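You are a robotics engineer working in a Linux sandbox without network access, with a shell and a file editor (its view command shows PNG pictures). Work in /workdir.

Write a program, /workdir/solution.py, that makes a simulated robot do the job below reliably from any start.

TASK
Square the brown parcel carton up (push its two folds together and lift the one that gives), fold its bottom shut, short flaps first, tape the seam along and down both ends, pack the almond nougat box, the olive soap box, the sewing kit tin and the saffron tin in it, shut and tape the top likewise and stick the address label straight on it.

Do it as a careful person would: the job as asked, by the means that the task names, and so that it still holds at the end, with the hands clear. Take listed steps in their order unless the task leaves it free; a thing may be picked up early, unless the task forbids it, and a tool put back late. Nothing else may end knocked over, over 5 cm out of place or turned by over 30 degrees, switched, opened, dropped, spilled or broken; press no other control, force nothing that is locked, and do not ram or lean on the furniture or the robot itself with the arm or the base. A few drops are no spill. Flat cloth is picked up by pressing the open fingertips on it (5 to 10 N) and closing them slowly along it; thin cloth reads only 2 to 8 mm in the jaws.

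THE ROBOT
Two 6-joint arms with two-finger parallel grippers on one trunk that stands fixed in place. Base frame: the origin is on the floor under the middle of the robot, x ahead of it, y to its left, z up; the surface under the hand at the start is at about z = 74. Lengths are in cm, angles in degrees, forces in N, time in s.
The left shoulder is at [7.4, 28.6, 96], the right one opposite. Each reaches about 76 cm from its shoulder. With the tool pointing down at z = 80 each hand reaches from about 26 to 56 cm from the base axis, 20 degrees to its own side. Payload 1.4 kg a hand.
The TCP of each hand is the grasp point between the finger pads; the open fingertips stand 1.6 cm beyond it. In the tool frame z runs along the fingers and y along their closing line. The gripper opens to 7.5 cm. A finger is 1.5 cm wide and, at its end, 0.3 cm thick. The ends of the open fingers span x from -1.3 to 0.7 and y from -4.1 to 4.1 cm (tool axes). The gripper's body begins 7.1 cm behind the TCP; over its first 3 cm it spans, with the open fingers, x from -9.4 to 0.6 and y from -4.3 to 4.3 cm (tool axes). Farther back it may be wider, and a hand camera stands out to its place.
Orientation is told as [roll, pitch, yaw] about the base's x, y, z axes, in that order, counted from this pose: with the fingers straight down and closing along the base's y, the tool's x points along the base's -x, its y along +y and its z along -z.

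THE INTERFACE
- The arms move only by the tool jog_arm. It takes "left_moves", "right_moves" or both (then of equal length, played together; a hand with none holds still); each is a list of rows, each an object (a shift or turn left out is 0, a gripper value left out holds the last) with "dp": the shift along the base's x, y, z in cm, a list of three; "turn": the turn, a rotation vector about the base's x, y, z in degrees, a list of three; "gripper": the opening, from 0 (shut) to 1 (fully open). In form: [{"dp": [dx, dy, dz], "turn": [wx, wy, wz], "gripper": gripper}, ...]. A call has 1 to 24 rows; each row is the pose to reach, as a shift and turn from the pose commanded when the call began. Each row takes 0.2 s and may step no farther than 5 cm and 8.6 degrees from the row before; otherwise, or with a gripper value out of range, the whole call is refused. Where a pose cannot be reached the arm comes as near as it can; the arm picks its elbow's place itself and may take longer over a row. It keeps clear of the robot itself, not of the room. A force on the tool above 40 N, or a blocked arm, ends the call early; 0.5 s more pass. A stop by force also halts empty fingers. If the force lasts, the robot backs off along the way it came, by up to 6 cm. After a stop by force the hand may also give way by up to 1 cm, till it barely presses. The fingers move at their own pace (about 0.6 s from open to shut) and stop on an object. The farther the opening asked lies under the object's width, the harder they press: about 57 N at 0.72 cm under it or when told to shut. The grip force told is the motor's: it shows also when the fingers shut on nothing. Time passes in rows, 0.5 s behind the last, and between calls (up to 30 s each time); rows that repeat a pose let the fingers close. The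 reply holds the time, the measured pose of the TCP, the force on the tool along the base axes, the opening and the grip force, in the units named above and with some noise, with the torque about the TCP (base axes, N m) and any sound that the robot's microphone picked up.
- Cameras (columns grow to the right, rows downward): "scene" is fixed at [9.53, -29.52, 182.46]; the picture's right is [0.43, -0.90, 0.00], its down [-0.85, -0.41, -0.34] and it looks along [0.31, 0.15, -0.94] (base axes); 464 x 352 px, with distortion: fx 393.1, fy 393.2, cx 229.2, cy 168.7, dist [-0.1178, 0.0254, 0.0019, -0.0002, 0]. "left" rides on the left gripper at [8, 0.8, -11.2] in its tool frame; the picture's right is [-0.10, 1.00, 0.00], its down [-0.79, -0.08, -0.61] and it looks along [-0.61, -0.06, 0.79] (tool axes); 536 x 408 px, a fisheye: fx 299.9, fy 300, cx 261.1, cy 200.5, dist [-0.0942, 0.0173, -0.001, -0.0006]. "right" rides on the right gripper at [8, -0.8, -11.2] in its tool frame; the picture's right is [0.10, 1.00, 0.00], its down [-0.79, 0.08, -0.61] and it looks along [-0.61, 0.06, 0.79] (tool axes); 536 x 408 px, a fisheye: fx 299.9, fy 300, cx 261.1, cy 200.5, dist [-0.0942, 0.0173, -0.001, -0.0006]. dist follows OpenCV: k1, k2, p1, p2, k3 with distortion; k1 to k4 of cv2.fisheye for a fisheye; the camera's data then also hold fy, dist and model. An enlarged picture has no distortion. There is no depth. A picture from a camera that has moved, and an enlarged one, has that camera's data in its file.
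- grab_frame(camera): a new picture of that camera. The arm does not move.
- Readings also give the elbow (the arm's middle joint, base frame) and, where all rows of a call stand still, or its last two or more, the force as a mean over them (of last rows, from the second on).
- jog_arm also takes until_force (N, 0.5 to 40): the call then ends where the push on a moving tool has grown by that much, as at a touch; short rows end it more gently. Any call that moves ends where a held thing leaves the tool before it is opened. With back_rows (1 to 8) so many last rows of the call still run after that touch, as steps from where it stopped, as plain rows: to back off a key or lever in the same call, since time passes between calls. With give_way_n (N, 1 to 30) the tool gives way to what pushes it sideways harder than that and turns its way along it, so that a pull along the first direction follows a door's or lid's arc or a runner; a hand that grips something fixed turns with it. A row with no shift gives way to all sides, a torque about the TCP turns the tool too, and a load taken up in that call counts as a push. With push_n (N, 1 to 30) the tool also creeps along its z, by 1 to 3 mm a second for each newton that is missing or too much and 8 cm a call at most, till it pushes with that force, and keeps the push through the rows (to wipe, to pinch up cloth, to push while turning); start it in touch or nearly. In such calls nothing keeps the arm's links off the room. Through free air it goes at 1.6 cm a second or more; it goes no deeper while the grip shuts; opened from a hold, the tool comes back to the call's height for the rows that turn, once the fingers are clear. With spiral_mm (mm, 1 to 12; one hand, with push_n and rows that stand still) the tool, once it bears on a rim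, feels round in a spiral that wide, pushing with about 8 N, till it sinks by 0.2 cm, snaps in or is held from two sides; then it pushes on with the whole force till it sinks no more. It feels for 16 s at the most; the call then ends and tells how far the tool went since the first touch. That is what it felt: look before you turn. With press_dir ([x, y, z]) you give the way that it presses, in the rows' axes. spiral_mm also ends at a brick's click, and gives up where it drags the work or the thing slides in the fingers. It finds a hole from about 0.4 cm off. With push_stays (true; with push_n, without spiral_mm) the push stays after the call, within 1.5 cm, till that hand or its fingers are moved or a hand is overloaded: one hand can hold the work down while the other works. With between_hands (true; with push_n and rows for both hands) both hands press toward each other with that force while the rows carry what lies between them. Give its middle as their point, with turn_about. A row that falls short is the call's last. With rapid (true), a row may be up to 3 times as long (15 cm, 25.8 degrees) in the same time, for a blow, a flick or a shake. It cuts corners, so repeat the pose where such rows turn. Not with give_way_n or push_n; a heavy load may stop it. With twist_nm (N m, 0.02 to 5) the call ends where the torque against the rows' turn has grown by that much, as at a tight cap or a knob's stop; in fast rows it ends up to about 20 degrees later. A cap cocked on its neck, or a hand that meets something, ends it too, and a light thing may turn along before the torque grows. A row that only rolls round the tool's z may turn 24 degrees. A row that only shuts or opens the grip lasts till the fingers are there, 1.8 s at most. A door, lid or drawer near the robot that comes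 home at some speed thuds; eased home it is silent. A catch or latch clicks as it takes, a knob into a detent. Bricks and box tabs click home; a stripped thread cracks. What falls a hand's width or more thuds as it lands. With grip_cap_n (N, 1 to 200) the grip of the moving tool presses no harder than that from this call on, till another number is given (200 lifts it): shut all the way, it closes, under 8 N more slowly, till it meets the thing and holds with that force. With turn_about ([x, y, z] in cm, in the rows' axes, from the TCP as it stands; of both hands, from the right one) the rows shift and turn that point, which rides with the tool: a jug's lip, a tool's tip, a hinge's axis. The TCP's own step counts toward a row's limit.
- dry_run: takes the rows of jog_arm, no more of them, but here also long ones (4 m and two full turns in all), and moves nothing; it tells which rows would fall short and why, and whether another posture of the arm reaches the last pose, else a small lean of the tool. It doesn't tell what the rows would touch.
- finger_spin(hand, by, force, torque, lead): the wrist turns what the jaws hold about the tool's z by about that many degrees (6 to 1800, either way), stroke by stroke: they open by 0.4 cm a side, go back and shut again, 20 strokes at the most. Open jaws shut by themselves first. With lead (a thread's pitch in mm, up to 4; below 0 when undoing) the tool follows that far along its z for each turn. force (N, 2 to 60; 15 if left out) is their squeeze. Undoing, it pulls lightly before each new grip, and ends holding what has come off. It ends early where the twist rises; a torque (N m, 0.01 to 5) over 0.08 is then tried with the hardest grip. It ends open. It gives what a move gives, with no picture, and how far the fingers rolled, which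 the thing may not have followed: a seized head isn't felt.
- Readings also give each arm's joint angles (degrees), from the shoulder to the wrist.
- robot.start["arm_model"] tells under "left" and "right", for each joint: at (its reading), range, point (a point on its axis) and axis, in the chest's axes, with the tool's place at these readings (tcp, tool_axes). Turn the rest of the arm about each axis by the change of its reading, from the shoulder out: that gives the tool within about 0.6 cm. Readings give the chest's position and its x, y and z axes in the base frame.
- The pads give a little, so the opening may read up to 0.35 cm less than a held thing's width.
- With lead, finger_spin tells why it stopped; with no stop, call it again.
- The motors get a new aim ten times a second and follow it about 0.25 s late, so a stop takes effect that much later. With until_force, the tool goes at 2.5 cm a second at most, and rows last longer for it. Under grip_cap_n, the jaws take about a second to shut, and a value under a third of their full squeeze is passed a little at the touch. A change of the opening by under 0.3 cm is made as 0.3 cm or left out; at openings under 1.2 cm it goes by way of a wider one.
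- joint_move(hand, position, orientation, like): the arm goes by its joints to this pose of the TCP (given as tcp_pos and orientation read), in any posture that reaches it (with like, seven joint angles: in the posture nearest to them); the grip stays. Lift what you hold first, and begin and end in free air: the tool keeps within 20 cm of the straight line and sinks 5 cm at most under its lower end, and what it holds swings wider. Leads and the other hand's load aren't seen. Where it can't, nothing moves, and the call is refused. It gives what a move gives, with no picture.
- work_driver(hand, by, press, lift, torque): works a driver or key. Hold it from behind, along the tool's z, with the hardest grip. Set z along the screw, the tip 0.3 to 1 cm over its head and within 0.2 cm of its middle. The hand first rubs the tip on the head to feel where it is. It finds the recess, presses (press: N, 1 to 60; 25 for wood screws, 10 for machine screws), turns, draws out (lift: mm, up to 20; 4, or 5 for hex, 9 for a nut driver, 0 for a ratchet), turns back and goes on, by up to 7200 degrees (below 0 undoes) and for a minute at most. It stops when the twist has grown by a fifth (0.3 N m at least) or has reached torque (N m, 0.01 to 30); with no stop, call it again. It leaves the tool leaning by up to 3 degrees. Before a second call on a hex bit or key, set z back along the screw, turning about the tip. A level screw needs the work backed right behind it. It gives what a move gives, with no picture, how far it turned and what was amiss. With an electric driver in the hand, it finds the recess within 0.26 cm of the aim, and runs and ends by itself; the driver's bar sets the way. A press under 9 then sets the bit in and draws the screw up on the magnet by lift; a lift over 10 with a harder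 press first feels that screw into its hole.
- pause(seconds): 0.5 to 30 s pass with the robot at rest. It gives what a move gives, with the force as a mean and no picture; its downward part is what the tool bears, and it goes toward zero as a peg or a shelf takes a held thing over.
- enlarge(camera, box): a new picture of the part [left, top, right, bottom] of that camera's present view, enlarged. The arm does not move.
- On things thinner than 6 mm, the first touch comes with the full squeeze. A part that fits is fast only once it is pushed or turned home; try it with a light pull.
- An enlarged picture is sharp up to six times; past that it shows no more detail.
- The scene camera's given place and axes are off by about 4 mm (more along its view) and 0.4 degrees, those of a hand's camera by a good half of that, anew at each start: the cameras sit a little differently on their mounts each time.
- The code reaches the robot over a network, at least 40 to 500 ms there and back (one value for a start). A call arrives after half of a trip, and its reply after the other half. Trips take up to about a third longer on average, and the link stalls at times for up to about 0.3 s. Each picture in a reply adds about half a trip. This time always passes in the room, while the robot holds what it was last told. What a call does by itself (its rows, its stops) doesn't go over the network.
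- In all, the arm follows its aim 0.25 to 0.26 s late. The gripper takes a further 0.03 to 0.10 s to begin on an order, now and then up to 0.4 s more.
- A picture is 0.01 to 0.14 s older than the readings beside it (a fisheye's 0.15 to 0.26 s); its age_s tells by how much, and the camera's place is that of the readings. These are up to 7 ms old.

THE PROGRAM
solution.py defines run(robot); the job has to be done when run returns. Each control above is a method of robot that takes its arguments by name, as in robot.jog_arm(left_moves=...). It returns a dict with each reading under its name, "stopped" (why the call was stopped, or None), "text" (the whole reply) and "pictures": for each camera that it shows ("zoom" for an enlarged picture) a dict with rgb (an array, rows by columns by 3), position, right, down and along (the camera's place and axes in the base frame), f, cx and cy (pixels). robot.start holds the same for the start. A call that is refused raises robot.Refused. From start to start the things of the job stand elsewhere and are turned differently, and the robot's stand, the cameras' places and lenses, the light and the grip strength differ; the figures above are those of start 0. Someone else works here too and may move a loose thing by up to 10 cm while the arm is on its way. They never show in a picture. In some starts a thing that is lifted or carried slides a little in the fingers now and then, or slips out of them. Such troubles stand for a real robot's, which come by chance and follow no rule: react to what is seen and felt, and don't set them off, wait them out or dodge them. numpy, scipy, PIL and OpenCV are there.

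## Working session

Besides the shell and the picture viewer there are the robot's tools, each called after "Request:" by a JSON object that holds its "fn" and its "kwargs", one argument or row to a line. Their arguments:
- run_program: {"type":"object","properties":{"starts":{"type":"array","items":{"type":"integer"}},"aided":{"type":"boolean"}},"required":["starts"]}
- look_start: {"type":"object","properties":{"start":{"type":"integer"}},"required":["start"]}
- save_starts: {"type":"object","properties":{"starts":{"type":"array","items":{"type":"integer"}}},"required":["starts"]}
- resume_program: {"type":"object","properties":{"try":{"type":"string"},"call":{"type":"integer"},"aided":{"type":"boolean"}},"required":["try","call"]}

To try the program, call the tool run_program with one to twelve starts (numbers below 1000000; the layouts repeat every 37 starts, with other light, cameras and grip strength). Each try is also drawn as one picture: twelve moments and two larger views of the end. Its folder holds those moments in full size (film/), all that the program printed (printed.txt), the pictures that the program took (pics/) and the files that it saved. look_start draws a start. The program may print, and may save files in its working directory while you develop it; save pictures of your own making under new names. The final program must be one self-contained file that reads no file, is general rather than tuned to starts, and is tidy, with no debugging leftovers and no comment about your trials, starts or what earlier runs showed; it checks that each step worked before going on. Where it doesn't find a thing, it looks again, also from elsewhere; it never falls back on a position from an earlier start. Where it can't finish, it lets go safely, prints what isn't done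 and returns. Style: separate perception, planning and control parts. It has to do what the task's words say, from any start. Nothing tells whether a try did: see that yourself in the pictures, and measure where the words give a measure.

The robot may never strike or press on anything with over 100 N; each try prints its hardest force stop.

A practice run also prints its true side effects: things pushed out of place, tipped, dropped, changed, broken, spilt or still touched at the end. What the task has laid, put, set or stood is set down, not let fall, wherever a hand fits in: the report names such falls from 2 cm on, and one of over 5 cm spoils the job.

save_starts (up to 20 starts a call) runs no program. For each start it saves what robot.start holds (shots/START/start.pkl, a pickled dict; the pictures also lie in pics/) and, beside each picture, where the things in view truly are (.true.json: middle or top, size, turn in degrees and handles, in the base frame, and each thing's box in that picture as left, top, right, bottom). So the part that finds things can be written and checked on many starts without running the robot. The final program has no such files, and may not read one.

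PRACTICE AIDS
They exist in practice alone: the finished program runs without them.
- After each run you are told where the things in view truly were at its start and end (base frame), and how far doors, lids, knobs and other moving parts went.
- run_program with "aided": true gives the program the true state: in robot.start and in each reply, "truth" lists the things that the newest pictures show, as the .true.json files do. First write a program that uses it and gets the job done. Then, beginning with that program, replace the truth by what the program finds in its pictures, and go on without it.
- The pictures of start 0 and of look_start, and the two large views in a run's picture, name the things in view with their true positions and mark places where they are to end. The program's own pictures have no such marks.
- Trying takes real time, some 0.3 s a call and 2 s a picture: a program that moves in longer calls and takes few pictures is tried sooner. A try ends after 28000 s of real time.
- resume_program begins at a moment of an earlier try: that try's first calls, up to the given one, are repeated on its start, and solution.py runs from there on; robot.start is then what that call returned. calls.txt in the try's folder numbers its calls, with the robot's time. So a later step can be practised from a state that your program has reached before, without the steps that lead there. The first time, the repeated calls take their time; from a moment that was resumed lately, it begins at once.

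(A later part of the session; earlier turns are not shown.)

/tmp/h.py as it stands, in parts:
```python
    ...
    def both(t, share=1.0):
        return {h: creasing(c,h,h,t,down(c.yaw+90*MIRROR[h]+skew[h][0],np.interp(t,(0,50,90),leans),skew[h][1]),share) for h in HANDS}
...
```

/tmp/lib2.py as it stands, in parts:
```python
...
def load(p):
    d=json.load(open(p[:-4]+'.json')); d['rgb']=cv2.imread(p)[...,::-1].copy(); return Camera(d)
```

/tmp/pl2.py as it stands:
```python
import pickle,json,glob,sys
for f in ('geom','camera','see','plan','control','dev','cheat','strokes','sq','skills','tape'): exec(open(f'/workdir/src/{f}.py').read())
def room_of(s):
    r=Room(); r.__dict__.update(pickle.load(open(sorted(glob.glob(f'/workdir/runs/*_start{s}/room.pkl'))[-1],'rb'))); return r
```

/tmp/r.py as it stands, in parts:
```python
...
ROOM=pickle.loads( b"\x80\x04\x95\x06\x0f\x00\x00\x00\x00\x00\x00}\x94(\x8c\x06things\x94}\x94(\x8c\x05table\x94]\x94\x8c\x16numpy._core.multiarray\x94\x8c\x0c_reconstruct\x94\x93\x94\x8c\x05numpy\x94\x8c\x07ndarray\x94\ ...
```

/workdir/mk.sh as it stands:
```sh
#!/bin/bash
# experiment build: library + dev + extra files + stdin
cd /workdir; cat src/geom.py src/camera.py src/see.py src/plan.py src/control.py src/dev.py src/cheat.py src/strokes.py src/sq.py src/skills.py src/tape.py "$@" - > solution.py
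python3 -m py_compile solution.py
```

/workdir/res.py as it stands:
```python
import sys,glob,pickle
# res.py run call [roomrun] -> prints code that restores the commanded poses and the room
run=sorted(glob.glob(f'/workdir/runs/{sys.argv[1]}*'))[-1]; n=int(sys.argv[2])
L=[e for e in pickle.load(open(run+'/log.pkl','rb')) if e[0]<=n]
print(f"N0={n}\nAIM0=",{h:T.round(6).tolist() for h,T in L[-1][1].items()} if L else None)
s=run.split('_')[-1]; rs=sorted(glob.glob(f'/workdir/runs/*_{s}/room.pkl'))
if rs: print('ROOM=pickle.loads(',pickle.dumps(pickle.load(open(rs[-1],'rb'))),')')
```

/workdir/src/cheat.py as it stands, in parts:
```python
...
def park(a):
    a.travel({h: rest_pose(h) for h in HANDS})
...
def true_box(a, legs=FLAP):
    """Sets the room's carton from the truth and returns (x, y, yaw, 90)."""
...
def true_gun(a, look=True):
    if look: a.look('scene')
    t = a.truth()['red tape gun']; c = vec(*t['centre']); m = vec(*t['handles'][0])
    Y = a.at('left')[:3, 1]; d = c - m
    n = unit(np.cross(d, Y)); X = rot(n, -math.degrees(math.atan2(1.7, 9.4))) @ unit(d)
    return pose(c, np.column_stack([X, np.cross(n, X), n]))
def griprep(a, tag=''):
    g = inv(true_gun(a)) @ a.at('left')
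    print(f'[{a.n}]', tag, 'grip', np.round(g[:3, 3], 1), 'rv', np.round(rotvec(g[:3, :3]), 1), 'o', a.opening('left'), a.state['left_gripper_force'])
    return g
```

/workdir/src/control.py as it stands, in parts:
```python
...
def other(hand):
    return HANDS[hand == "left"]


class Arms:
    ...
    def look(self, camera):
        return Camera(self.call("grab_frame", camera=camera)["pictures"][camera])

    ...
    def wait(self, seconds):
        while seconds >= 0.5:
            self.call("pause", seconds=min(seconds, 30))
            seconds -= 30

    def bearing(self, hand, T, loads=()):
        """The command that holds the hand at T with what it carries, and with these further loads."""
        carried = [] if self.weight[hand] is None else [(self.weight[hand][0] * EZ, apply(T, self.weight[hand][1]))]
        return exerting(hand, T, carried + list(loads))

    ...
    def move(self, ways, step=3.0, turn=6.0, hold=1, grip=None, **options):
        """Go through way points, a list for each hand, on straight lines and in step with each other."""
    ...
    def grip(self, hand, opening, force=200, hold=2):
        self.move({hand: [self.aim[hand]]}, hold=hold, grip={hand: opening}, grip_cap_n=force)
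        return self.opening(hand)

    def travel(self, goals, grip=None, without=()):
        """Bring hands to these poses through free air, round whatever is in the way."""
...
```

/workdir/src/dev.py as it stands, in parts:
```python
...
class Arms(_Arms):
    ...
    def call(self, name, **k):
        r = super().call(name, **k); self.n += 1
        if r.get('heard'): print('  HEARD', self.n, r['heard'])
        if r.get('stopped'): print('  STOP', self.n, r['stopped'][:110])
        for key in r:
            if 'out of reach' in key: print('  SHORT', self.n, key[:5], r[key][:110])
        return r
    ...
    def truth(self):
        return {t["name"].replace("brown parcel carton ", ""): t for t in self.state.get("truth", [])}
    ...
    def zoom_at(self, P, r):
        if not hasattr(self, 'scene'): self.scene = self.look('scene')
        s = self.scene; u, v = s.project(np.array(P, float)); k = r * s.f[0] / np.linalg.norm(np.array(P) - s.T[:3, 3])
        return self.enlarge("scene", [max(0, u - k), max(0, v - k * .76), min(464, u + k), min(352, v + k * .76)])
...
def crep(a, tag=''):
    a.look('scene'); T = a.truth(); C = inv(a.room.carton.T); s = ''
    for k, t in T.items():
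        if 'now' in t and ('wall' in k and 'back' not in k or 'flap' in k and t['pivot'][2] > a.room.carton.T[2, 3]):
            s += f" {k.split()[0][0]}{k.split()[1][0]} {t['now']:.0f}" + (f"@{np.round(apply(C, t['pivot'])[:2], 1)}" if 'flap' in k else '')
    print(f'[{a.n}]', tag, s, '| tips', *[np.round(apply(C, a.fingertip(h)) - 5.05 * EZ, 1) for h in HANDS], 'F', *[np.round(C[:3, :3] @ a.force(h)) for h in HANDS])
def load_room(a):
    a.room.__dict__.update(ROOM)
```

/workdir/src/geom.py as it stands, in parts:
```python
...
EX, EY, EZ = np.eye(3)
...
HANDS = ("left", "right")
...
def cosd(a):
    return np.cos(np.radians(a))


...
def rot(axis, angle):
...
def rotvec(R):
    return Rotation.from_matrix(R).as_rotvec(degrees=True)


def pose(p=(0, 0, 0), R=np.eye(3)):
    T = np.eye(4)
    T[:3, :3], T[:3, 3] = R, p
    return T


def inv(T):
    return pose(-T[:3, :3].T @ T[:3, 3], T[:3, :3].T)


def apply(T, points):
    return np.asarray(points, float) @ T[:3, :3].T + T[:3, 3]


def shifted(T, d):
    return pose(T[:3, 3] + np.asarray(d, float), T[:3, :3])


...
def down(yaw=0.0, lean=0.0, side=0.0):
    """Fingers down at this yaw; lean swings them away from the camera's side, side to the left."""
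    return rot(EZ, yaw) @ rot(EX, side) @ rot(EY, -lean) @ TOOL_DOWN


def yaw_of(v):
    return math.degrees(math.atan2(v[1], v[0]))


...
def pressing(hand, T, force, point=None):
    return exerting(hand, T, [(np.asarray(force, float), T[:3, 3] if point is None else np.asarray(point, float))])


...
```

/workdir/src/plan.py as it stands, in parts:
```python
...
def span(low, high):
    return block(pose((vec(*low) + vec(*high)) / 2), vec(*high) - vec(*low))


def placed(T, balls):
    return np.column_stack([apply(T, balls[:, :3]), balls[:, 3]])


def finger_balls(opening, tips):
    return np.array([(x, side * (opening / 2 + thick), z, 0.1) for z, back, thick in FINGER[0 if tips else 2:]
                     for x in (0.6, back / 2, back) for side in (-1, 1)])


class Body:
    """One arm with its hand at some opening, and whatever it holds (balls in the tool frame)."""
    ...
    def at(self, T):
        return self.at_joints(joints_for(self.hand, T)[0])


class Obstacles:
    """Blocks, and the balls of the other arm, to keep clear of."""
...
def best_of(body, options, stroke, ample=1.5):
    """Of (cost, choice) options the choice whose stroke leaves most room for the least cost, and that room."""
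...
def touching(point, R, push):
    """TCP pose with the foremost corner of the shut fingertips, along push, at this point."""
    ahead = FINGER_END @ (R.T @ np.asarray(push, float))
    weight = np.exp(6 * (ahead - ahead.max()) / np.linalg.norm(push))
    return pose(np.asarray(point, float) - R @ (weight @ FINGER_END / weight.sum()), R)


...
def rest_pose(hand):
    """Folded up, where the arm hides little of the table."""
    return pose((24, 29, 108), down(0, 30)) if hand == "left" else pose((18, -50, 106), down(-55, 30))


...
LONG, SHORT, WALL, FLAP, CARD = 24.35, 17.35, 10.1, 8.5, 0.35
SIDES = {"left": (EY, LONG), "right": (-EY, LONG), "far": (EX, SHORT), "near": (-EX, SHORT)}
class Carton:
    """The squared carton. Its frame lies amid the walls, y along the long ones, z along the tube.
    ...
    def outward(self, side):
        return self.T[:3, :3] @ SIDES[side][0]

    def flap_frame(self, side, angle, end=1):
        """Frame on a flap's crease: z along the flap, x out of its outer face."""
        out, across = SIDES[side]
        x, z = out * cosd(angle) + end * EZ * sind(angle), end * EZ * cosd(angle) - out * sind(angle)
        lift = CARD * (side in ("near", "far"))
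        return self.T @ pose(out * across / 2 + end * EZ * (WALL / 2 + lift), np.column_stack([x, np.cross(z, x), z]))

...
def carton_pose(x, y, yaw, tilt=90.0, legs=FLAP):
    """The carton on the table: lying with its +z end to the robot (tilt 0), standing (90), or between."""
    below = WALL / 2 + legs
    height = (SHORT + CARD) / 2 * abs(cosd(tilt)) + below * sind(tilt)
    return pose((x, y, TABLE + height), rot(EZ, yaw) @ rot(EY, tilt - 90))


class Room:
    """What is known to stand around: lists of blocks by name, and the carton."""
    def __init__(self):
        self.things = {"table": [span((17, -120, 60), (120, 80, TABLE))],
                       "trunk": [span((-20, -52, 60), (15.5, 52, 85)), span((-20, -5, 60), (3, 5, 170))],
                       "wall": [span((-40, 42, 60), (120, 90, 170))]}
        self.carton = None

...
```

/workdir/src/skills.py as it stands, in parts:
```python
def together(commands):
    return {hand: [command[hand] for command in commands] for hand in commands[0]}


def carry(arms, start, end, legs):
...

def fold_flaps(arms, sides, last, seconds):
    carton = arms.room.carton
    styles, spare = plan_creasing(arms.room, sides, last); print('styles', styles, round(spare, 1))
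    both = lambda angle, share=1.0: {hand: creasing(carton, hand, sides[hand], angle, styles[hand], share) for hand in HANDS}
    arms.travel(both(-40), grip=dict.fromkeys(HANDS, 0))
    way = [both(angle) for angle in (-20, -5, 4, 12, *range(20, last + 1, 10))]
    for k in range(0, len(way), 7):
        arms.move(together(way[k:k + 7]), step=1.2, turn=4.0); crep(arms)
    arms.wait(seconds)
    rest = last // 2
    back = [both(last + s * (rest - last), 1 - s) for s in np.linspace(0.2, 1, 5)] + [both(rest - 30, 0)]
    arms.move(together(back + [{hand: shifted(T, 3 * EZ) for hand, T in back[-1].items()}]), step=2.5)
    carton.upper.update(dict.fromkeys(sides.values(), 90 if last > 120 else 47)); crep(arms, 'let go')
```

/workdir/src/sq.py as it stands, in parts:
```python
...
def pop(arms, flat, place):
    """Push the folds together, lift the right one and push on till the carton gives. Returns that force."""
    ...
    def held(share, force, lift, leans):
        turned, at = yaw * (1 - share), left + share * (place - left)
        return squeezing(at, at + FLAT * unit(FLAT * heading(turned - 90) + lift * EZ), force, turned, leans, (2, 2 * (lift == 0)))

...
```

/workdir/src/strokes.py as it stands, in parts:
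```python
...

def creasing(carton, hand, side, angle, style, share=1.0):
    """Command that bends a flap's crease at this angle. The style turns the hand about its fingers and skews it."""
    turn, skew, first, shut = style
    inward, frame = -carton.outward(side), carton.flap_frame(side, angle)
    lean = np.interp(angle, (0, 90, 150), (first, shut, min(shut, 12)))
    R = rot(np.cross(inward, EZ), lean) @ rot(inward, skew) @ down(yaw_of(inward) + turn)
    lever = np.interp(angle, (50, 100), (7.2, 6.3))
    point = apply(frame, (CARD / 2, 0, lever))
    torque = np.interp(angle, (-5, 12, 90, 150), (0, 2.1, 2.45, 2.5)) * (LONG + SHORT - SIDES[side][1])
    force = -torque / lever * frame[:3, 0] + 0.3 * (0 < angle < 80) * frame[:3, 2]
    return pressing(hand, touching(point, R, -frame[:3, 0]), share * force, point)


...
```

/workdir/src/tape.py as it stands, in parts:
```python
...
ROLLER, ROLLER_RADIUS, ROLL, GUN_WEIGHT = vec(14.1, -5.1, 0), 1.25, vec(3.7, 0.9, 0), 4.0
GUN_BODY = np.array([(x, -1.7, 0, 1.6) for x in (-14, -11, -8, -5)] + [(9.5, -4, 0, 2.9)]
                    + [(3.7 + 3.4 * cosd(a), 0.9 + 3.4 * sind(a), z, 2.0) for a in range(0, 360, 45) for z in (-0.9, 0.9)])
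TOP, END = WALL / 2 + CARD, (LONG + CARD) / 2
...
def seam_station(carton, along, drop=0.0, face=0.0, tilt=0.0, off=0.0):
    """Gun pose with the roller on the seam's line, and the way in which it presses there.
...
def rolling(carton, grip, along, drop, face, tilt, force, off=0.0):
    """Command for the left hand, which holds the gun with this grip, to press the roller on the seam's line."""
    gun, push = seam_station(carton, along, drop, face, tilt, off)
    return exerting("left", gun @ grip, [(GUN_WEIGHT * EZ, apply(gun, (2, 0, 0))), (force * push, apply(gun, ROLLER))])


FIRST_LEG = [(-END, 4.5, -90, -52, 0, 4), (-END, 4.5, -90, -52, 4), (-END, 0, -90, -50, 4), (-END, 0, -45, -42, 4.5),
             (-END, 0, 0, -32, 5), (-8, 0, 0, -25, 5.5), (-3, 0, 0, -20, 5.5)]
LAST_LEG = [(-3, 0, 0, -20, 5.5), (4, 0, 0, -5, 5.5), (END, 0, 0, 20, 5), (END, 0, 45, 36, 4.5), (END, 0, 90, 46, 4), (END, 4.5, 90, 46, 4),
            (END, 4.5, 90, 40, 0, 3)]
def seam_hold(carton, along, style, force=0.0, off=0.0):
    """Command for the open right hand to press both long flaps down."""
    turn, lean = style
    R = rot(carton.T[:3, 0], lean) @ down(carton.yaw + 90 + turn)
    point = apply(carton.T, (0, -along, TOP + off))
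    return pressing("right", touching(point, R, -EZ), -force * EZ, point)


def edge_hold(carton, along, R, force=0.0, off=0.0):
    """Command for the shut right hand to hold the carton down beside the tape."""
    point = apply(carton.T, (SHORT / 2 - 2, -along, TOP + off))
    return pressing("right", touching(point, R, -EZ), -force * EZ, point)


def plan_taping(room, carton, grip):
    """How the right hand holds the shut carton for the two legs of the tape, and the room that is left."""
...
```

```bash
cd /workdir
python3 - <<'E'
s=open('src/strokes.py').read()
i=s.index('def creasing(')
s=s[:i]+'''def crease_force(side, angle, rest=-5.0):
    """The force at a flap's tip that bends it to this angle, if left alone it stands at rest."""
    torque = np.interp(angle, (12, 90), (2.1, 2.45)) * (LONG + SHORT - SIDES[side][1])
    return torque * np.clip((angle - rest) / (17 if rest < 10 else 28), 0, 1) / np.interp(angle, (50, 100), (7.2, 6.3))


def creasing(carton, hand, side, style, angle, force=0.0, low=False):
    """Command to press on a flap at this angle, near its tip or low. The style turns, skews and leans the hand."""
    turn, skew, first, shut = style
    inward, frame = -carton.outward(side), carton.flap_frame(side, angle)
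    lean = np.interp(angle, (0, 90, 150), (first, shut, min(shut, 12)))
    R = rot(np.cross(inward, EZ), lean) @ rot(inward, skew) @ down(yaw_of(inward) + turn)
    point = apply(frame, (CARD / 2, 0, 4.0 if low else np.interp(angle, (50, 100), (7.2, 6.3))))
    return pressing(hand, touching(point, R, -frame[:3, 0]), -force * frame[:3, 0] + 0.3 * (0 < angle < 80) * frame[:3, 2], point)


def plan_creasing(room, sides, last):
    """A style for each hand with which the two fold their flaps, and the room that leaves."""
    carton = room.carton
    stations = [(-40, False), (5, True), (15, False)] + [(angle, False) for angle in np.linspace(50, last, 4)]
    blocks = [room.blocks(sides.values() if angle > 0 else ()) for angle, _ in stations]
    styles = [(turn, skew, first, shut) for turn in range(-180, 180, 20) for skew in (0, -12, 12, -25, 25, -40, 40)
              for first, shut in ((45, 35), (35, 35), (22, 35), (22, 15), (22, 0))]

    def cost(hand, style):
        flank = apply(inv(carton.flap_frame(sides[hand], 5)) @ creasing(carton, hand, sides[hand], style, 5, 0, True),
                      finger_balls(0, False)[:, :3])
        rubs = np.maximum(0.3 - flank[flank[:, 2] < FLAP + 1, 0], 0).max(initial=0)
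        return abs(style[0]) / 400 + abs(style[1]) / 90 + (45 - style[2]) / 120 + (35 - style[3]) / 150 + 2 * rubs

    options, plans = {hand: [(cost(hand, style), style) for style in styles] for hand in HANDS}, []
    for order in (HANDS, HANDS[::-1]):
        chosen, least, balls = {}, 99.0, [None] * len(stations)
        for hand in order:
            def poses(style, share):
                return [creasing(carton, hand, sides[hand], style, angle, share * crease_force(sides[hand], angle), low)
                        for angle, low in stations]

            body, around = Body(hand, tips=False), [Obstacles(*pair) for pair in zip(blocks, balls)]
            chosen[hand], spare = best_of(body, options[hand], lambda style: list(zip(poses(style, 0.25), around)))
            least, balls = min(least, spare), [body.at(T) for T in poses(chosen[hand], 1)]
        plans.append((chosen, least))
    return max(plans, key=lambda plan: plan[1])
'''
open('src/strokes.py','w').write(s)
s=open('src/skills.py').read()
i=s.index('def fold_flaps(')
s=s[:i]+'''def fold_flaps(arms, sides, last, seconds):
    """Bend two opposite flaps in. Each crease is first broken alone, while the other hand backs the carton up."""
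    carton = arms.room.carton
    styles, spare = plan_creasing(arms.room, sides, last); print('styles', styles, round(spare, 1))
    rests = dict.fromkeys(HANDS, -5)

    def bending(hand, angle):
        return creasing(carton, hand, sides[hand], styles[hand], angle, crease_force(sides[hand], angle, rests[hand]))

    def backed(hand, angle):
        backer = other(hand)
        push = crease_force(sides[hand], angle, rests[hand]) * cosd(angle)
        stands = rests[backer] + 1.5 * push if angle > -20 else -45
        return {hand: bending(hand, angle),
                backer: creasing(carton, backer, sides[backer], styles[backer], stands, push / cosd(stands), angle > -40)}

    arms.travel({hand: bending(hand, -40) for hand in HANDS}, grip=dict.fromkeys(HANDS, 0))
    for hand in HANDS[::-1]:
        arms.move(together([backed(hand, angle) for angle in (-18, -5, 4, 12, 20, 30, 40, 50, 60)]), step=1.2, turn=4.0); crep(arms, 'broken')
        rests[hand] = 30
        arms.move(together([backed(hand, angle) for angle in (45, 30, 20)]), step=1.5, turn=4.0, hold=0)
    arms.move(together([{hand: bending(hand, angle) for hand in HANDS} for angle in range(20, last + 1, 10)]), step=1.2, turn=4.0); crep(arms, 'last')
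    arms.wait(seconds)
    rest = rests["left"] = rests["right"] = last - 50
    back = [{hand: bending(hand, angle) for hand in HANDS} for angle in range(last - 10, rest - 31, -10)]
    arms.move(together(back + [{hand: shifted(T, 3 * EZ) for hand, T in back[-1].items()}]), step=2.5)
    carton.upper.update(dict.fromkeys(sides.values(), rest)); crep(arms, 'let go')
'''
open('src/skills.py','w').write(s)
s=open('src/plan.py').read()
s=s.replace("span((-20, -5, 60), (3, 5, 170))","span((-20, -5, 60), (-1, 5, 170))")
open('src/plan.py','w').write(s)
s=open('src/dev.py').read()
s=s.replace("    a.room.__dict__.update(ROOM)","    a.room.__dict__.update(ROOM); a.room.things['trunk'] = Room().things['trunk']")
open('src/dev.py','w').write(s)
E
sed -i "s/rb'))); return r/rb'))); r.things['trunk']=Room().things['trunk']; return r/" /tmp/pl2.py
cat >> src/tape.py <<'E'


def take_gun(arms):
    """Take the gun lightly by the end of its handle, let it swing down as the hand tips up, and clamp it."""
    room = arms.room
    yaw, start = yaw_of(room.gun[:3, 0]), apply(room.gun, (-9.7, -1.7, 0))
    arms.travel({"left": pose(start + 8 * EZ, down(yaw)), "right": rest_pose("right")}, grip={"left": 6})
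    arms.move({"left": [pose(start, down(yaw))]}, step=2, hold=2)
    arms.grip("left", 0, 15, hold=5)
    room.things.pop("gun")
    way = [pressing("left", pose((start[0] + share * (54 - start[0]), start[1], z), down(yaw, lean)), force * EZ)
           for share, z, lean, force in ((0, 82, 0, 2), (0.1, 91, 10, 2), (0.3, 99, 30, 3), (0.5, 106, 55, 4), (0.8, 111, 90, 4), (1, 116, 118, 4))]
    arms.move({"left": way[:3]}, step=1.5, turn=4); griprep(arms)
    arms.move({"left": way[3:]}, step=1.5, turn=4, hold=3); griprep(arms)
    arms.grip("left", 0, 200, hold=3)
E
python3 res.py 098_start7 30 > /tmp/r.py; ./mk.sh /tmp/r.py <<'E'
def run(robot):
    a=Arms(robot,Room()); load_room(a)
    a.room.carton=Carton(carton_pose(40.6,0.7,-16))
    carry(a,(40.6,0.7,-16,90),(42,1,-45,90),FLAP); park(a); true_box(a)
    fold_flaps(a,dict(left='left',right='right'),140,8); true_box(a)
    fold_flaps(a,dict(left='near',right='far'),100,8); true_box(a)
    take_gun(a); g=griprep(a,'clamped'); pickle.dump(g,open('g.pkl','wb'))
E
```

```text
(no output)
```

Request:
{"fn": "resume_program", "kwargs": {
  "try": "098_start7",
  "call": 30,
  "aided": true
}}

```text
start 7: the program ran to its end; ended at 231 s after 49 calls; force stops 0; side effects: parcel gun is still touched; picture: runs/103_start7/film.png
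truly, at the start (base frame, cm): brown parcel carton middle [46.0, 4.5, 74.2], turned -90.0 degrees; almond nougat box middle [60.4, -43.7, 75.3], turned -1.0 degrees; brown parcel carton inside top [41.5, 4.5, 82.8], turned -90.0 degrees; olive soap box middle [39.0, -31.2, 75.7], turned -88.0 degrees; sewing kit tin middle [51.2, -30.5, 75.2], turned -71.0 degrees; saffron tin middle [36.4, -46.7, 75.2], turned -98.0 degrees; address label middle [50.5, 42.5, 81.5], turned -90.0 degrees; drawer front panel middle [38.3, -70.0, 77.6], turned -90.0 degrees; softener insert middle [42.5, -53.6, 75.9], turned -87.0 degrees; label feeder middle [53.1, 42.5, 77.7], turned -90.0 degrees; liquid detergent gate middle [55.0, -54.0, 76.8], turned -85.0 degrees; red tape gun middle [49.4, 26.5, 76.9], turned 0.0 degrees; soap drawer body middle [54.6, -70.0, 76.4], turned -90.0 degrees; bleach insert middle [41.5, -85.9, 75.9], turned -94.0 degrees; brown parcel carton left bottom flap middle [37.0, 8.0, 74.9], turned to 0.0 degrees (shut 90.0, open 0.0); brown parcel carton left wall middle [46.0, 8.0, 74.9], turned to 2.0 degrees (shut 90.0, open 0.0)
truly, at the end (base frame, cm): brown parcel carton middle [36.3, 6.7, 87.6], turned -138.0 degrees; almond nougat box middle [60.4, -43.7, 75.3], turned -1.0 degrees; brown parcel carton inside top [42.1, 0.2, 92.1], turned -138.0 degrees; olive soap box middle [39.0, -31.2, 75.7], turned -88.0 degrees; sewing kit tin middle [51.2, -30.5, 75.2], turned -71.0 degrees; saffron tin middle [36.4, -46.7, 75.2], turned -98.0 degrees; address label middle [50.5, 42.5, 81.5], turned -90.0 degrees; red tape gun middle [58.3, 27.3, 105.0], turned 17.0 degrees; brown parcel carton left bottom flap middle [48.3, 5.6, 92.3], turned to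 90.8 degrees (shut 90.0, open 0.0); brown parcel carton left wall middle [51.4, 8.6, 87.6], turned to 91.8 degrees (shut 90.0, open 0.0); brown parcel carton front bottom flap middle [38.6, 4.1, 95.3], turned to 53.2 degrees (shut 90.0, open 0.0); brown parcel carton back bottom flap middle [46.0, -3.3, 95.3], turned to 53.2 degrees (shut 90.0, open 0.0); brown parcel carton left top flap middle [51.3, 8.5, 78.7], turned to 1.3 degrees (shut 90.0, open 0.0); softener insert middle [42.5, -53.6, 75.9], turned -87.0 degrees; label feeder middle [53.1, 42.5, 77.7], turned -90.0 degrees; drawer front panel middle [38.3, -70.0, 77.6], turned -90.0 degrees
truly, parts that move: brown parcel carton left bottom flap turns from 90 (shut) to 0 (open) degrees: 0 at the start, 0 to 149.9 on the way, 90.8 at the end; brown parcel carton left wall turns from 90 (shut) to 0 (open) degrees: 2 at the start, 2 to 92.1 on the way, 91.8 at the end; brown parcel carton front bottom flap turns from 90 (shut) to 0 (open) degrees: 0.1 at the start, -3.9 to 90.5 on the way, 53.2 at the end; brown parcel carton left top flap turns from 90 (shut) to 0 (open) degrees: 1.3 at the start, 1.3 to 1.3 on the way, 1.3 at the end; brown parcel carton front top flap turns from 90 (shut) to 0 (open) degrees: 1.2 at the start, 0.7 to 1.9 on the way, 1.9 at the end; brown parcel carton back bottom flap turns from 90 (shut) to 0 (open) degrees: 0.6 at the start, -2.3 to 90.4 on the way, 53.2 at the end; brown parcel carton right bottom flap turns from 90 (shut) to 0 (open) degrees: -0 at the start, -0 to 166.7 on the way, 101.1 at the end; brown parcel carton back wall turns from 90 (shut) to 0 (open) degrees: 90.6 at the start, 87.9 to 92.3 on the way, 88.2 at the end
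carry right ((-40, -3, -1), 0, 0) 2.088242279232594
[38] stands  bb 1@[ 9.1 -0.4] rb -0@[  0.1 -12.2] fb 0@[-8.3  0.4] lb -0@[ 0.6 12.2] rw 88 lw 88 | tips [-31.7   7.8  14.2] [ 8.6 -1.8 11.4] F [-0.  1.  0.] [-1. -2. -2.]
true box 42.3 0.8 -47.0
styles {'left': (60, 40, 45, 35), 'right': (0, 0, 45, 35)} -1.4
[44] broken  lb 5@[-0.2 12.6] rb 58@[  0.3 -11.8] lw 88 rw 88 bb 1@[8.7 0.3] fb 0@[-8.6  0.5] | tips [ 0.1 12.   4.2] [ 0.1 -6.9  3.2] F [0. 4. 0.] [ 0. -6.  2.]
[47] broken  rb 39@[  0.2 -12.5] lb 64@[ 0.1 11.9] rw 88 lw 88 fb 0@[-8.5 -0.2] bb 1@[ 8.8 -0.5] | tips [0.4 5.5 3.8] [ -0.1 -10.4   2.8] F [2. 4. 4.] [-0. -0.  2.]
[51] last  rb 165@[  0.3 -12.1] lb 150@[ 0.  12.2] rw 89 lw 89 fb -4@[-8.4  0. ] bb 1@[8.9 0. ] | tips [-0.   8.7 -3.9] [-0.1 -9.7 -5.6] F [ 1. -2.  5.] [1. 2. 1.]
[54] let go  lb 98@[-0.2 11.9] rb 101@[  0.1 -12.5] bb 1@[ 8.6 -0.4] fb -2@[-8.7 -0.1] lw 88 rw 88 | tips [0.7 6.  7.4] [-0.  -5.7  6.8] F [-2. -2. -1.] [-0. -1. -1.]
true box 42.1 0.6 -47.2
styles {'right': (-60, -25, 22, 35), 'left': (-60, -12, 45, 35)} 1.6
[58] broken  fb 7@[-8.6  0.4] bb 68@[8.7 0.3] rb 101@[ -0.1 -11.9] lb 91@[ 0.2 12.5] rw 90 lw 90 | tips [-8.5  0.8  4.5] [ 3.  -0.2  3.2] F [-3. -0.  0.] [6. 6. 6.]
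[61] broken  bb 52@[9.  0.4] fb 62@[-8.4  0.2] lb 91@[ 0.4 12.5] rb 101@[  0.1 -11.9] lw 91 rw 91 | tips [-2.9 -0.1  4. ] [5.6 0.2 3.4] F [-4.  1.  5.] [2. 1. 2.]
[64] last  fb 90@[-8.3 -0. ] bb 90@[9.  0.3] lb 93@[ 0.6 12.3] rb 101@[  0.1 -12.1] rw 92 lw 92 | tips [-1.9 -0.4  0.8] [2.1 0.3 0.9] F [-1.  0. 11.] [ 1. -0. 13.]
[67] let go  fb 53@[-8.4 -0.1] bb 53@[8.9 0.2] lb 91@[ 0.5 12.3] rb 101@[  0.1 -12.1] lw 92 rw 92 | tips [-6.6  0.3  9.8] [ 6.4 -0.1 10.2] F [ 1. -1. -0.] [-3. -5. -3.]
true box 42.3 0.5 -47.3
[74]  grip [-10.5  -1.9  -0.3] rv [-0.6 86.8  0.6] o 2.2 12.9
[77]  grip [-11.1  -1.5  -1.2] rv [-0.5 -9.8 -6.4] o 2.2 13.3
[79] clamped grip [-11.1  -1.6  -1.2] rv [-0.5 -9.9 -5.8] o 2.19 52.3
```

```bash
cd /workdir
cat >> src/cheat.py <<'E'
def rollrep(a, tag=''):
    a.look('scene'); T = a.truth(); C = inv(a.room.carton.T); s = ''
    try:
        G = C @ true_gun(a, False); r = apply(G, ROLLER)
        s = f'roller s {-r[1]:.1f} n {r[0]:.1f} z {r[2] - TOP:.1f} tilt {math.degrees(math.asin(G[1, 0])):.0f} side {math.degrees(math.asin(G[0, 0])):.0f}'
    except KeyError: pass
    f = [(k[0], round(t['now']), np.round(apply(C, t['pivot'])[:2], 1).tolist()) for k, t in T.items() if k[:4] in ('fron', 'back') and 'flap' in k and t['pivot'][2] > a.room.carton.T[2, 3]]
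    print(f'[{a.n}]', tag, s, f, 'heard', a.heard); a.heard = []
def hold_gun(a, g):
    a.held['left'] = placed(inv(g), GUN_BODY); a.weight['left'] = (GUN_WEIGHT, apply(inv(g), (2, 0, 0))); a.room.things.pop('gun', None)
E
sed -i "s/        if r.get('heard'): print('  HEARD', self.n, r\['heard'\])/        if r.get('heard') and 'rip' not in r['heard']: print('  HEARD', self.n, r['heard'])/" src/dev.py
python3 res.py 103_start7 79 > /tmp/r.py; python3 -c "
import pickle; print('G0=np.array(',pickle.load(open('runs/103_start7/g.pkl','rb')).tolist(),')')" >> /tmp/r.py; ./mk.sh /tmp/r.py <<'E'
def run(robot):
    a=Arms(robot,Room()); load_room(a); g=G0; hold_gun(a,g)
    c=a.room.carton=Carton(carton_pose(42.3,0.5,-47.3)); c.upper.update(left=90,right=90,near=53,far=53)
    seam,edge,sp=plan_taping(a.room,Carton(c.T,90,0),g); print(seam,edge[0],edge[1][:,2],sp)
    a.travel({'right':seam_hold(c,*seam,0,8.5)},grip={'right':7.5}); a.look('right')
    a.move({'right':[seam_hold(c,*seam,f,o) for f,o in ((0,5),(8,3.5),(12,0))]},step=1.2,hold=2); rollrep(a,'held'); c.upper.update(near=90,far=90)
    a.travel({'left':rolling(c,g,*FIRST_LEG[0])@inv(a.bearing('left',a.at('left')))@a.at('left') if 0 else seam_station(c,-END,4.5,-90,-52,4)[0]@g}); rollrep(a,'before'); a.look('right')
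    g=inv(true_gun(a))@a.at('left'); print(g[:3,3],rotvec(g[:3,:3]))
    def go(*st): a.move({'left':[rolling(c,g,*st)]},step=1,turn=4,hold=0); rollrep(a,str(np.round(st[:4])))
    for st in [FIRST_LEG[1],(-END,3,-90,-52,4),(-END,1.5,-90,-52,4)]+FIRST_LEG[2:]: go(*st)
    a.move({'right':[seam_hold(c,*seam,0,0),seam_hold(c,*seam,0,3),edge_hold(c,*edge,0,3),edge_hold(c,*edge,0),edge_hold(c,*edge,12)]},step=2,hold=1); rollrep(a,'edge')
    for st in LAST_LEG[1:5]+[(END,1.5,90,46,4),(END,3,90,46,4)]+LAST_LEG[5:]: go(*st)
    a.zoom_at(c.T[:3,3],20)
    go(END,4.5,90,40,0,8); go(END,0,90,30,0,12)
    a.travel({'right':rest_pose('right')}); a.look('scene'); a.zoom_at(c.T[:3,3],20)
E
```

```text
(no output)
```

Request:
{"fn": "resume_program", "kwargs": {
  "try": "103_start7",
  "call": 79,
  "aided": true
}}

```text
start 7: the program crashed; ended at 293 s after 53 calls; force stops 0; side effects: parcel gun is still touched; picture: runs/104_start7/film.png
truly, at the start (base frame, cm): brown parcel carton middle [46.0, 4.5, 74.2], turned -90.0 degrees; almond nougat box middle [60.4, -43.7, 75.3], turned -1.0 degrees; brown parcel carton inside top [41.5, 4.5, 82.8], turned -90.0 degrees; olive soap box middle [39.0, -31.2, 75.7], turned -88.0 degrees; sewing kit tin middle [51.2, -30.5, 75.2], turned -71.0 degrees; saffron tin middle [36.4, -46.7, 75.2], turned -98.0 degrees; address label middle [50.5, 42.5, 81.5], turned -90.0 degrees; drawer front panel middle [38.3, -70.0, 77.6], turned -90.0 degrees; softener insert middle [42.5, -53.6, 75.9], turned -87.0 degrees; label feeder middle [53.1, 42.5, 77.7], turned -90.0 degrees; liquid detergent gate middle [55.0, -54.0, 76.8], turned -85.0 degrees; red tape gun middle [49.4, 26.5, 76.9], turned 0.0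 degrees; soap drawer body middle [54.6, -70.0, 76.4], turned -90.0 degrees; bleach insert middle [41.5, -85.9, 75.9], turned -94.0 degrees; brown parcel carton left bottom flap middle [37.0, 8.0, 74.9], turned to 0.0 degrees (shut 90.0, open 0.0); brown parcel carton left wall middle [46.0, 8.0, 74.9], turned to 2.0 degrees (shut 90.0, open 0.0)
truly, at the end (base frame, cm): brown parcel carton middle [29.8, -13.9, 87.6], turned -90.0 degrees; almond nougat box middle [60.4, -43.7, 75.3], turned -1.0 degrees; brown parcel carton inside top [38.5, -13.9, 92.1], turned -90.0 degrees; olive soap box middle [39.0, -31.2, 75.7], turned -88.0 degrees; sewing kit tin middle [51.2, -30.5, 75.2], turned -71.0 degrees; saffron tin middle [36.4, -46.7, 75.2], turned -98.0 degrees; address label middle [50.5, 42.5, 81.5], turned -90.0 degrees; red tape gun middle [20.9, -19.0, 106.3], turned 49.0 degrees; brown parcel carton front bottom flap middle [32.8, -13.9, 95.9], turned to 42.5 degrees (shut 90.0, open 0.0); brown parcel carton right wall middle [38.5, -26.4, 87.6], turned to 87.7 degrees (shut 90.0, open 0.0); brown parcel carton right bottom flap middle [38.7, -22.2, 91.5], turned to 100.9 degrees (shut 90.0, open 0.0); brown parcel carton back bottom flap middle [43.7, -14.5, 95.2], turned to 53.4 degrees (shut 90.0, open 0.0); softener insert middle [42.5, -53.6, 75.9], turned -87.0 degrees; brown parcel carton left bottom flap middle [38.4, -6.4, 92.2], turned to 90.7 degrees (shut 90.0, open 0.0); brown parcel carton right top flap middle [38.5, -26.4, 78.6], turned to -0.0 degrees (shut 90.0, open 0.0); drawer front panel middle [38.3, -70.0, 77.6], turned -90.0 degrees
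truly, parts that move: brown parcel carton left bottom flap turns from 90 (shut) to 0 (open) degrees: 0 at the start, 0 to 149.9 on the way, 90.7 at the end; brown parcel carton left wall turns from 90 (shut) to 0 (open) degrees: 2 at the start, 2 to 92.2 on the way, 92.1 at the end; brown parcel carton front bottom flap turns from 90 (shut) to 0 (open) degrees: 0.1 at the start, -3.9 to 90.5 on the way, 42.5 at the end; brown parcel carton left top flap turns from 90 (shut) to 0 (open) degrees: 1.3 at the start, 1 to 1.3 on the way, 1.1 at the end; brown parcel carton front top flap turns from 90 (shut) to 0 (open) degrees: 1.2 at the start, 0.7 to 1.9 on the way, 1.9 at the end; brown parcel carton back bottom flap turns from 90 (shut) to 0 (open) degrees: 0.6 at the start, -2.3 to 90.4 on the way, 53.4 at the end; brown parcel carton right bottom flap turns from 90 (shut) to 0 (open) degrees: -0 at the start, -0 to 166.7 on the way, 100.9 at the end; brown parcel carton back wall turns from 90 (shut) to 0 (open) degrees: 90.6 at the start, 87.8 to 92.3 on the way, 87.9 at the end
t -16 side -1 [('f', 90, [-8.6, -0.2]), ('b', 87, [8.8, 0.1])] heard []
[105] [ -3   0   0 -20] roller s -13.8 n -0.8 z -3.1 tilt -4 side -1 [('f', 90, [-8.6, -0.2]), ('b', 87, [8.8, 0.1])] heard ['rip']
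[107] edge roller s -6.3 n -1.7 z -3.7 tilt -15 side -4 [('b', 90, [9.8, -5.5]), ('f', 53, [-7.2, -8.7])] heard []
[109] [ 4  0  0 -5] roller s -5.7 n -3.7 z -4.5 tilt 8 side -9 [('b', 90, [9.8, -5.5]), ('f', 53, [-7.2, -8.7])] heard ['rip']
[111] [12.  0.  0. 20.] roller s 1.5 n -5.3 z -1.5 tilt 36 side -13 [('b', 90, [12.9, -5.2]), ('f', 36, [1.7, -18.4])] heard []
[113] [12.  0. 45. 36.] roller s 5.0 n -5.7 z -0.4 tilt 50 side -14 [('b', 90, [12.9, -5.2]), ('f', 49, [1.7, -18.5])] heard []
[115] [12.  0. 90. 46.] roller s 5.6 n -4.6 z 1.2 tilt 59 side -12 [('b', 90, [12.9, -5.2]), ('f', 38, [1.7, -18.5])] heard []
[117] [12.  2. 90. 46.] roller s 5.5 n -4.2 z 0.7 tilt 59 side -12 [('b', 90, [12.9, -5.2]), ('f', 40, [1.7, -18.5])] heard []
[119] [12.  3. 90. 46.] roller s 5.1 n -4.1 z 0.7 tilt 61 side -12 [('b', 90, [12.9, -5.2]), ('f', 42, [1.7, -18.5])] heard []
[121] [12.  4. 90. 46.] roller s 4.9 n -3.9 z 0.7 tilt 62 side -12 [('b', 90, [12.9, -5.2]), ('f', 44, [1.7, -18.5])] heard []
[123] [12.  4. 90. 40.] roller s 5.7 n -4.1 z 0.6 tilt 57 side -12 [('b', 90, [12.9, -5.2]), ('f', 40, [1.7, -18.5])] heard []
  HEARD 126 snap
[127] [12.  4. 90. 40.] roller s 20.6 n -6.7 z -4.8 tilt 45 side -16 [('b', 90, [12.9, -5.1]), ('f', 42, [1.8, -18.5])] heard ['snap']
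[129] [12.  0. 90. 30.] roller s 25.0 n -6.2 z -0.8 tilt 35 side -16 [('b', 90, [12.9, -5.1]), ('f', 42, [1.7, -18.5])] heard []
  SHORT 130 right row 18 (row 18: the arm would meet the other arm; short by 0.4 cm and 1.0 degrees)
  SHORT 131 right row 1 (row 1: the arm would meet the other arm; short by 2.3 cm and 5.0 degrees)
  SHORT 132 right row 1 (row 1: the arm would meet the other arm; short by 2.3 cm and 5.0 degrees)
Traceback (most recent call last):
  File "solution.py", line 1209, in run
    a.travel({'right':rest_pose('right')}); a.look('scene'); a.zoom_at(c.T[:3,3],20)
    ~~~~~~~~^^^^^^^^^^^^^^^^^^^^^^^^^^^^^^
  File "solution.py", line 645, in travel
    raise Failure("an arm cannot get to where it is needed")
<run_path>.Failure: an arm cannot get to where it is needed
```

```bash
cd /workdir; head -16 runs/104_start7/printed.txt | cut -c1-170; ls runs/104_start7/pics | tr '\n' ' '
```

```text
(3, (0, 30)) 0 [-0.19  0.86 -0.47] (np.float64(4.1142321151651045), np.float64(2.3719372537754837), np.float64(0.8138510215701289))
[84] held roller s -30.4 n -3.2 z -1.7 tilt 16 side 7 [('f', 90, [-8.6, -0.2]), ('b', 87, [8.8, 0.1])] heard []
[87] before roller s -19.0 n 0.0 z -3.8 tilt -55 side 0 [('f', 90, [-8.6, -0.2]), ('b', 87, [8.8, 0.1])] heard []
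[-9.89 -3.37 -0.97] [-0.21 -9.89 -2.45]
[91] [-12.   4. -90. -52.] roller s -13.5 n -0.4 z -4.4 tilt -53 side 0 [('f', 90, [-8.6, -0.2]), ('b', 87, [8.8, 0.1])] heard ['rip']
[93] [-12.   3. -90. -52.] roller s -13.5 n -0.4 z -3.7 tilt -53 side -0 [('f', 90, [-8.6, -0.2]), ('b', 87, [8.8, 0.1])] heard []
[95] [-12.   2. -90. -52.] roller s -13.5 n -0.3 z -2.1 tilt -53 side -0 [('f', 90, [-8.6, -0.2]), ('b', 87, [8.8, 0.1])] heard []
[97] [-12.   0. -90. -50.] roller s -13.4 n -0.4 z -0.7 tilt -51 side -1 [('f', 90, [-8.6, -0.2]), ('b', 87, [8.8, 0.1])] heard []
[99] [-12.   0. -45. -42.] roller s -13.6 n -0.7 z -1.6 tilt -40 side -2 [('f', 90, [-8.6, -0.2]), ('b', 87, [8.8, 0.1])] heard []
[101] [-12.   0.   0. -32.] roller s -13.5 n -1.2 z -2.9 tilt -29 side -3 [('f', 90, [-8.6, -0.2]), ('b', 87, [8.8, 0.1])] heard []
[103] [ -8   0   0 -25] roller s -13.6 n -0.8 z -3.3 tilt -16 side -1 [('f', 90, [-8.6, -0.2]), ('b', 87, [8.8, 0.1])] heard []
[105] [ -3   0   0 -20] roller s -13.8 n -0.8 z -3.1 tilt -4 side -1 [('f', 90, [-8.6, -0.2]), ('b', 87, [8.8, 0.1])] heard ['rip']
[107] edge roller s -6.3 n -1.7 z -3.7 tilt -15 side -4 [('b', 90, [9.8, -5.5]), ('f', 53, [-7.2, -8.7])] heard []
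[109] [ 4  0  0 -5] roller s -5.7 n -3.7 z -4.5 tilt 8 side -9 [('b', 90, [9.8, -5.5]), ('f', 53, [-7.2, -8.7])] heard ['rip']
[111] [12.  0.  0. 20.] roller s 1.5 n -5.3 z -1.5 tilt 36 side -13 [('b', 90, [12.9, -5.2]), ('f', 36, [1.7, -18.4])] heard []
[113] [12.  0. 45. 36.] roller s 5.0 n -5.7 z -0.4 tilt 50 side -14 [('b', 90, [12.9, -5.2]), ('f', 49, [1.7, -18.5])] heard []
105_scene.json 105_scene.png 108_right.json 108_right.png 110_scene.json 110_scene.png 113_scene.json 113_scene.png 114_right.json 114_right.png 115_scene.json 115_scene.png 117_scene.json 117_scene.png 119_scene.json 119_scene.png 121_scene.json 121_scene.png 123_scene.json 123_scene.png 125_scene.json 125_scene.png 127_scene.json 127_scene.png 129_scene.json 129_scene.png 131_scene.json 131_scene.png 133_scene.json 133_scene.png 135_scene.json 135_scene.png 137_scene.json 137_scene.png 139_scene.json 139_scene.png 141_scene.json 141_scene.png 143_scene.json 143_scene.png 145_scene.json 145_scene.png 147_scene.json 147_scene.png 149_scene.json 149_scene.png 150_scene.json 150_scene.png 151_zoom.json 151_zoom.png 153_scene.json 153_scene.png 155_scene.json 155_scene.png 
```

```bash
cd /workdir; python3 - <<'E'
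from PIL import Image
P='runs/104_start7/pics/'
ims=[Image.open(P+n).convert('RGB') for n in ('108_right.png','114_right.png','113_scene.png','151_zoom.png')]
W=Image.new('RGB',(1400,1060))
for k,im in enumerate(ims): W.paste(im.resize((700,530),Image.LANCZOS),(700*(k%2),530*(k//2)))
W.save('v/m.png')
E
cut -c1-150 runs/071_start7/printed.txt | head -30
```

```text
186 above s,n,z [-9.8 -0.1  3.6] gamma -3 [5.1, -1.8, 1.8]
188 2N s,n,z [-10.3  -0.7   1.2] gamma -2 [-2.7, 0.9, -6.9]
  HEARD 190 rip
191 5N s,n,z [-10.2  -0.7   1.2] gamma -2 [-1.3, 0.9, -1.5]
194 roll s,n,z [-8.7 -0.6  1.2] gamma -1 [1.1, 0.4, 2.3]
  HEARD 196 rip
197 g10 s,n,z [-8.  -0.1  1.2] gamma 9 [1.1, -0.1, 2.4]
199 g20 s,n,z [-7.6 -0.1  1.2] gamma 19 [1.1, -0.2, 2.5]
202 g30 s,n,z [-7.6  0.2  1.2] gamma 29 [0.1, 0.2, 0.3]
204 g40 s,n,z [-7.6  0.8  1.2] gamma 40 [0.0, 2.1, 0.1]
  HEARD 206 rip
207 roll s,n,z [-5.9  0.5  1.2] gamma 41 [-0.2, 2.9, -1.6]
210 lift s,n,z [-4.4  1.1  4. ] gamma 41 [-1.1, 4.2, -6.9]
```

View /workdir/v/m.png

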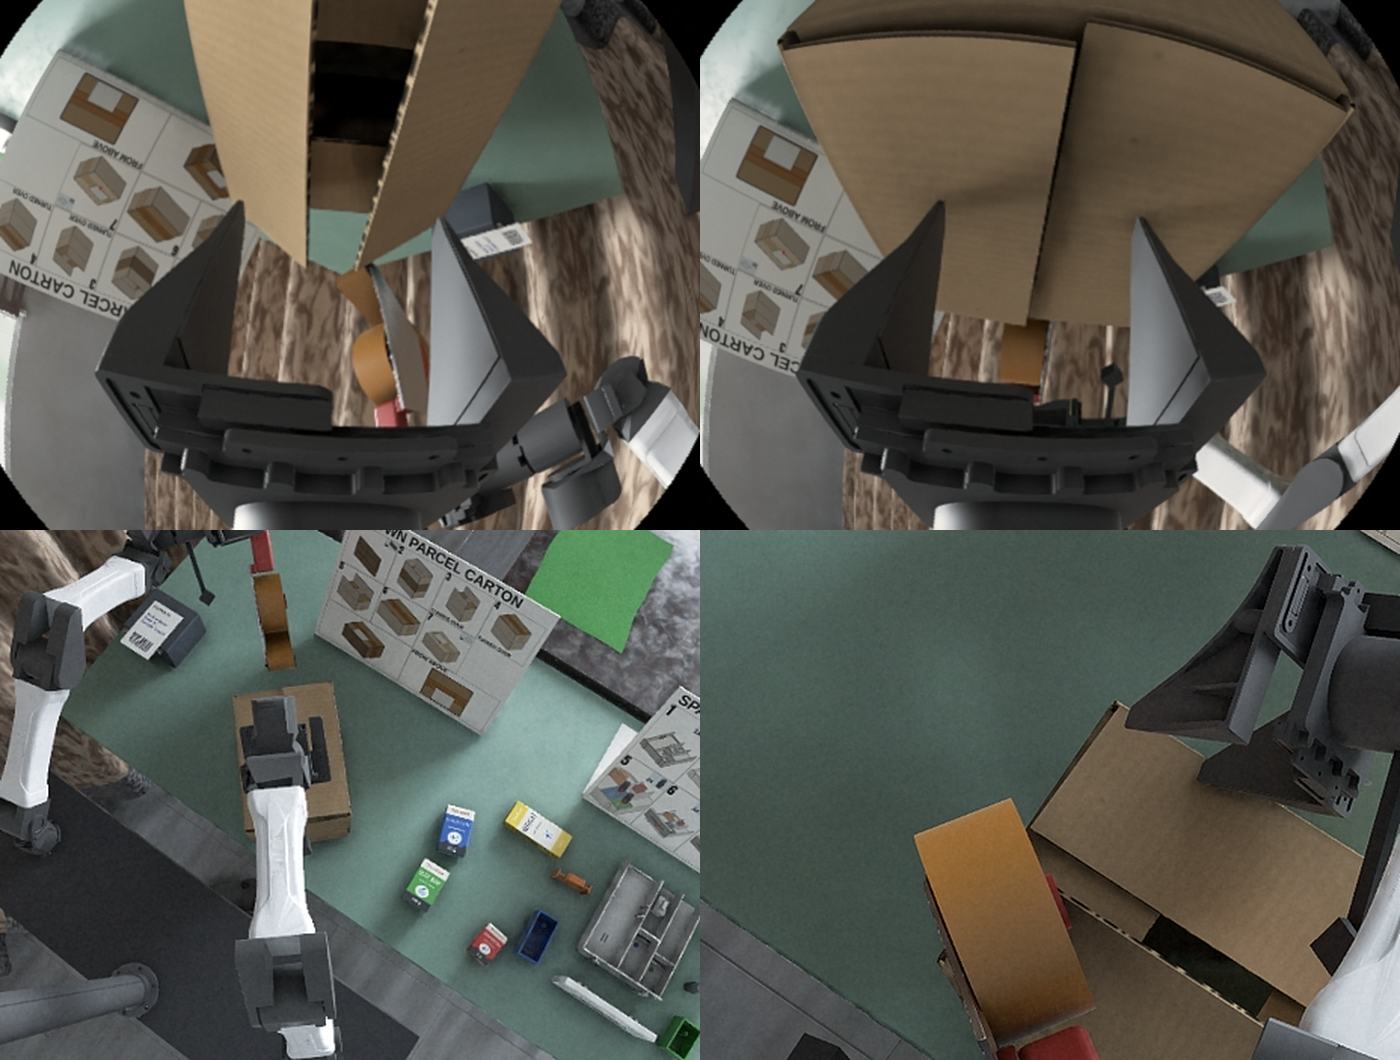

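```bash
cd /workdir; python3 res.py 104_start7 87 > /tmp/r.py;  python3 -c "
import pickle; print('G0=np.array(',pickle.load(open('runs/103_start7/g.pkl','rb')).tolist(),')')" >> /tmp/r.py
python3 - <<'E'
s=open('src/cheat.py').read()
s=s.replace("""    print(f'[{a.n}]', tag, s, f, 'heard', a.heard); a.heard = []""","""    if f == getattr(a, 'f0', None): f = ''
    else: a.f0 = f
    print(f'[{a.n}]', tag, s, f, *a.heard); a.heard = []""").replace("s = f'roller s {","s = f's {").replace(" tilt {math"," g {math")
open('src/cheat.py','w').write(s)
E
./mk.sh /tmp/r.py <<'E'
def run(robot):
    a=Arms(robot,Room()); load_room(a); g=G0; hold_gun(a,g)
    c=a.room.carton=Carton(carton_pose(42.3,0.5,-47.3),90,0)
    seam,edge,sp=plan_taping(a.room,c,g)
    g=inv(true_gun(a))@a.at('left')
    def go(*st): a.move({'left':[rolling(c,g,*st)]},step=1,turn=4,hold=0); rollrep(a,' '.join(f'{v:.0f}' for v in st[:5]))
    go(-END,8,-90,-52,0,2)
    for d in (8,6.5,5,3.5,2,.5): go(-END,d,-90,-52,5)
    go(-END,-1,-90,-50,4); go(-END,-2.5,-90,-45,1); go(-10.5,0,0,-35,0,1); go(-10.5,0,0,-32,6); go(-11.5,0,0,-32,6)
    for s in (-9,-7,-5,-3): go(s,0,0,-25,6)
    a.move({'right':[seam_hold(c,*seam,0,0),seam_hold(c,*seam,0,3)]},step=2,hold=0)
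    a.move({'right':[edge_hold(c,*edge,0,3),edge_hold(c,*edge,0),edge_hold(c,*edge,12)]},step=2,hold=1,grip={'right':0}); rollrep(a,'edge')
    for s in (-1,1,3,5,7,9,11,12): go(s,0,0,s*2,6)
    go(END,0,45,36,3); go(END,1,90,46,0,.5)
    for d in (1.5,3,4.5,6,7.5): go(END,d,90,46,5)
    go(END,6,90,40,0,3); a.zoom_at(c.T[:3,3],20)
    go(END,4.5,90,40,0,7); go(END,0,90,30,0,10)
    a.travel({'left':pose((45,30,116),down(0,100))})
    a.travel({'right':rest_pose('right')}); a.look('scene'); a.zoom_at(c.T[:3,3],20)
E
```

```text
(no output)
```

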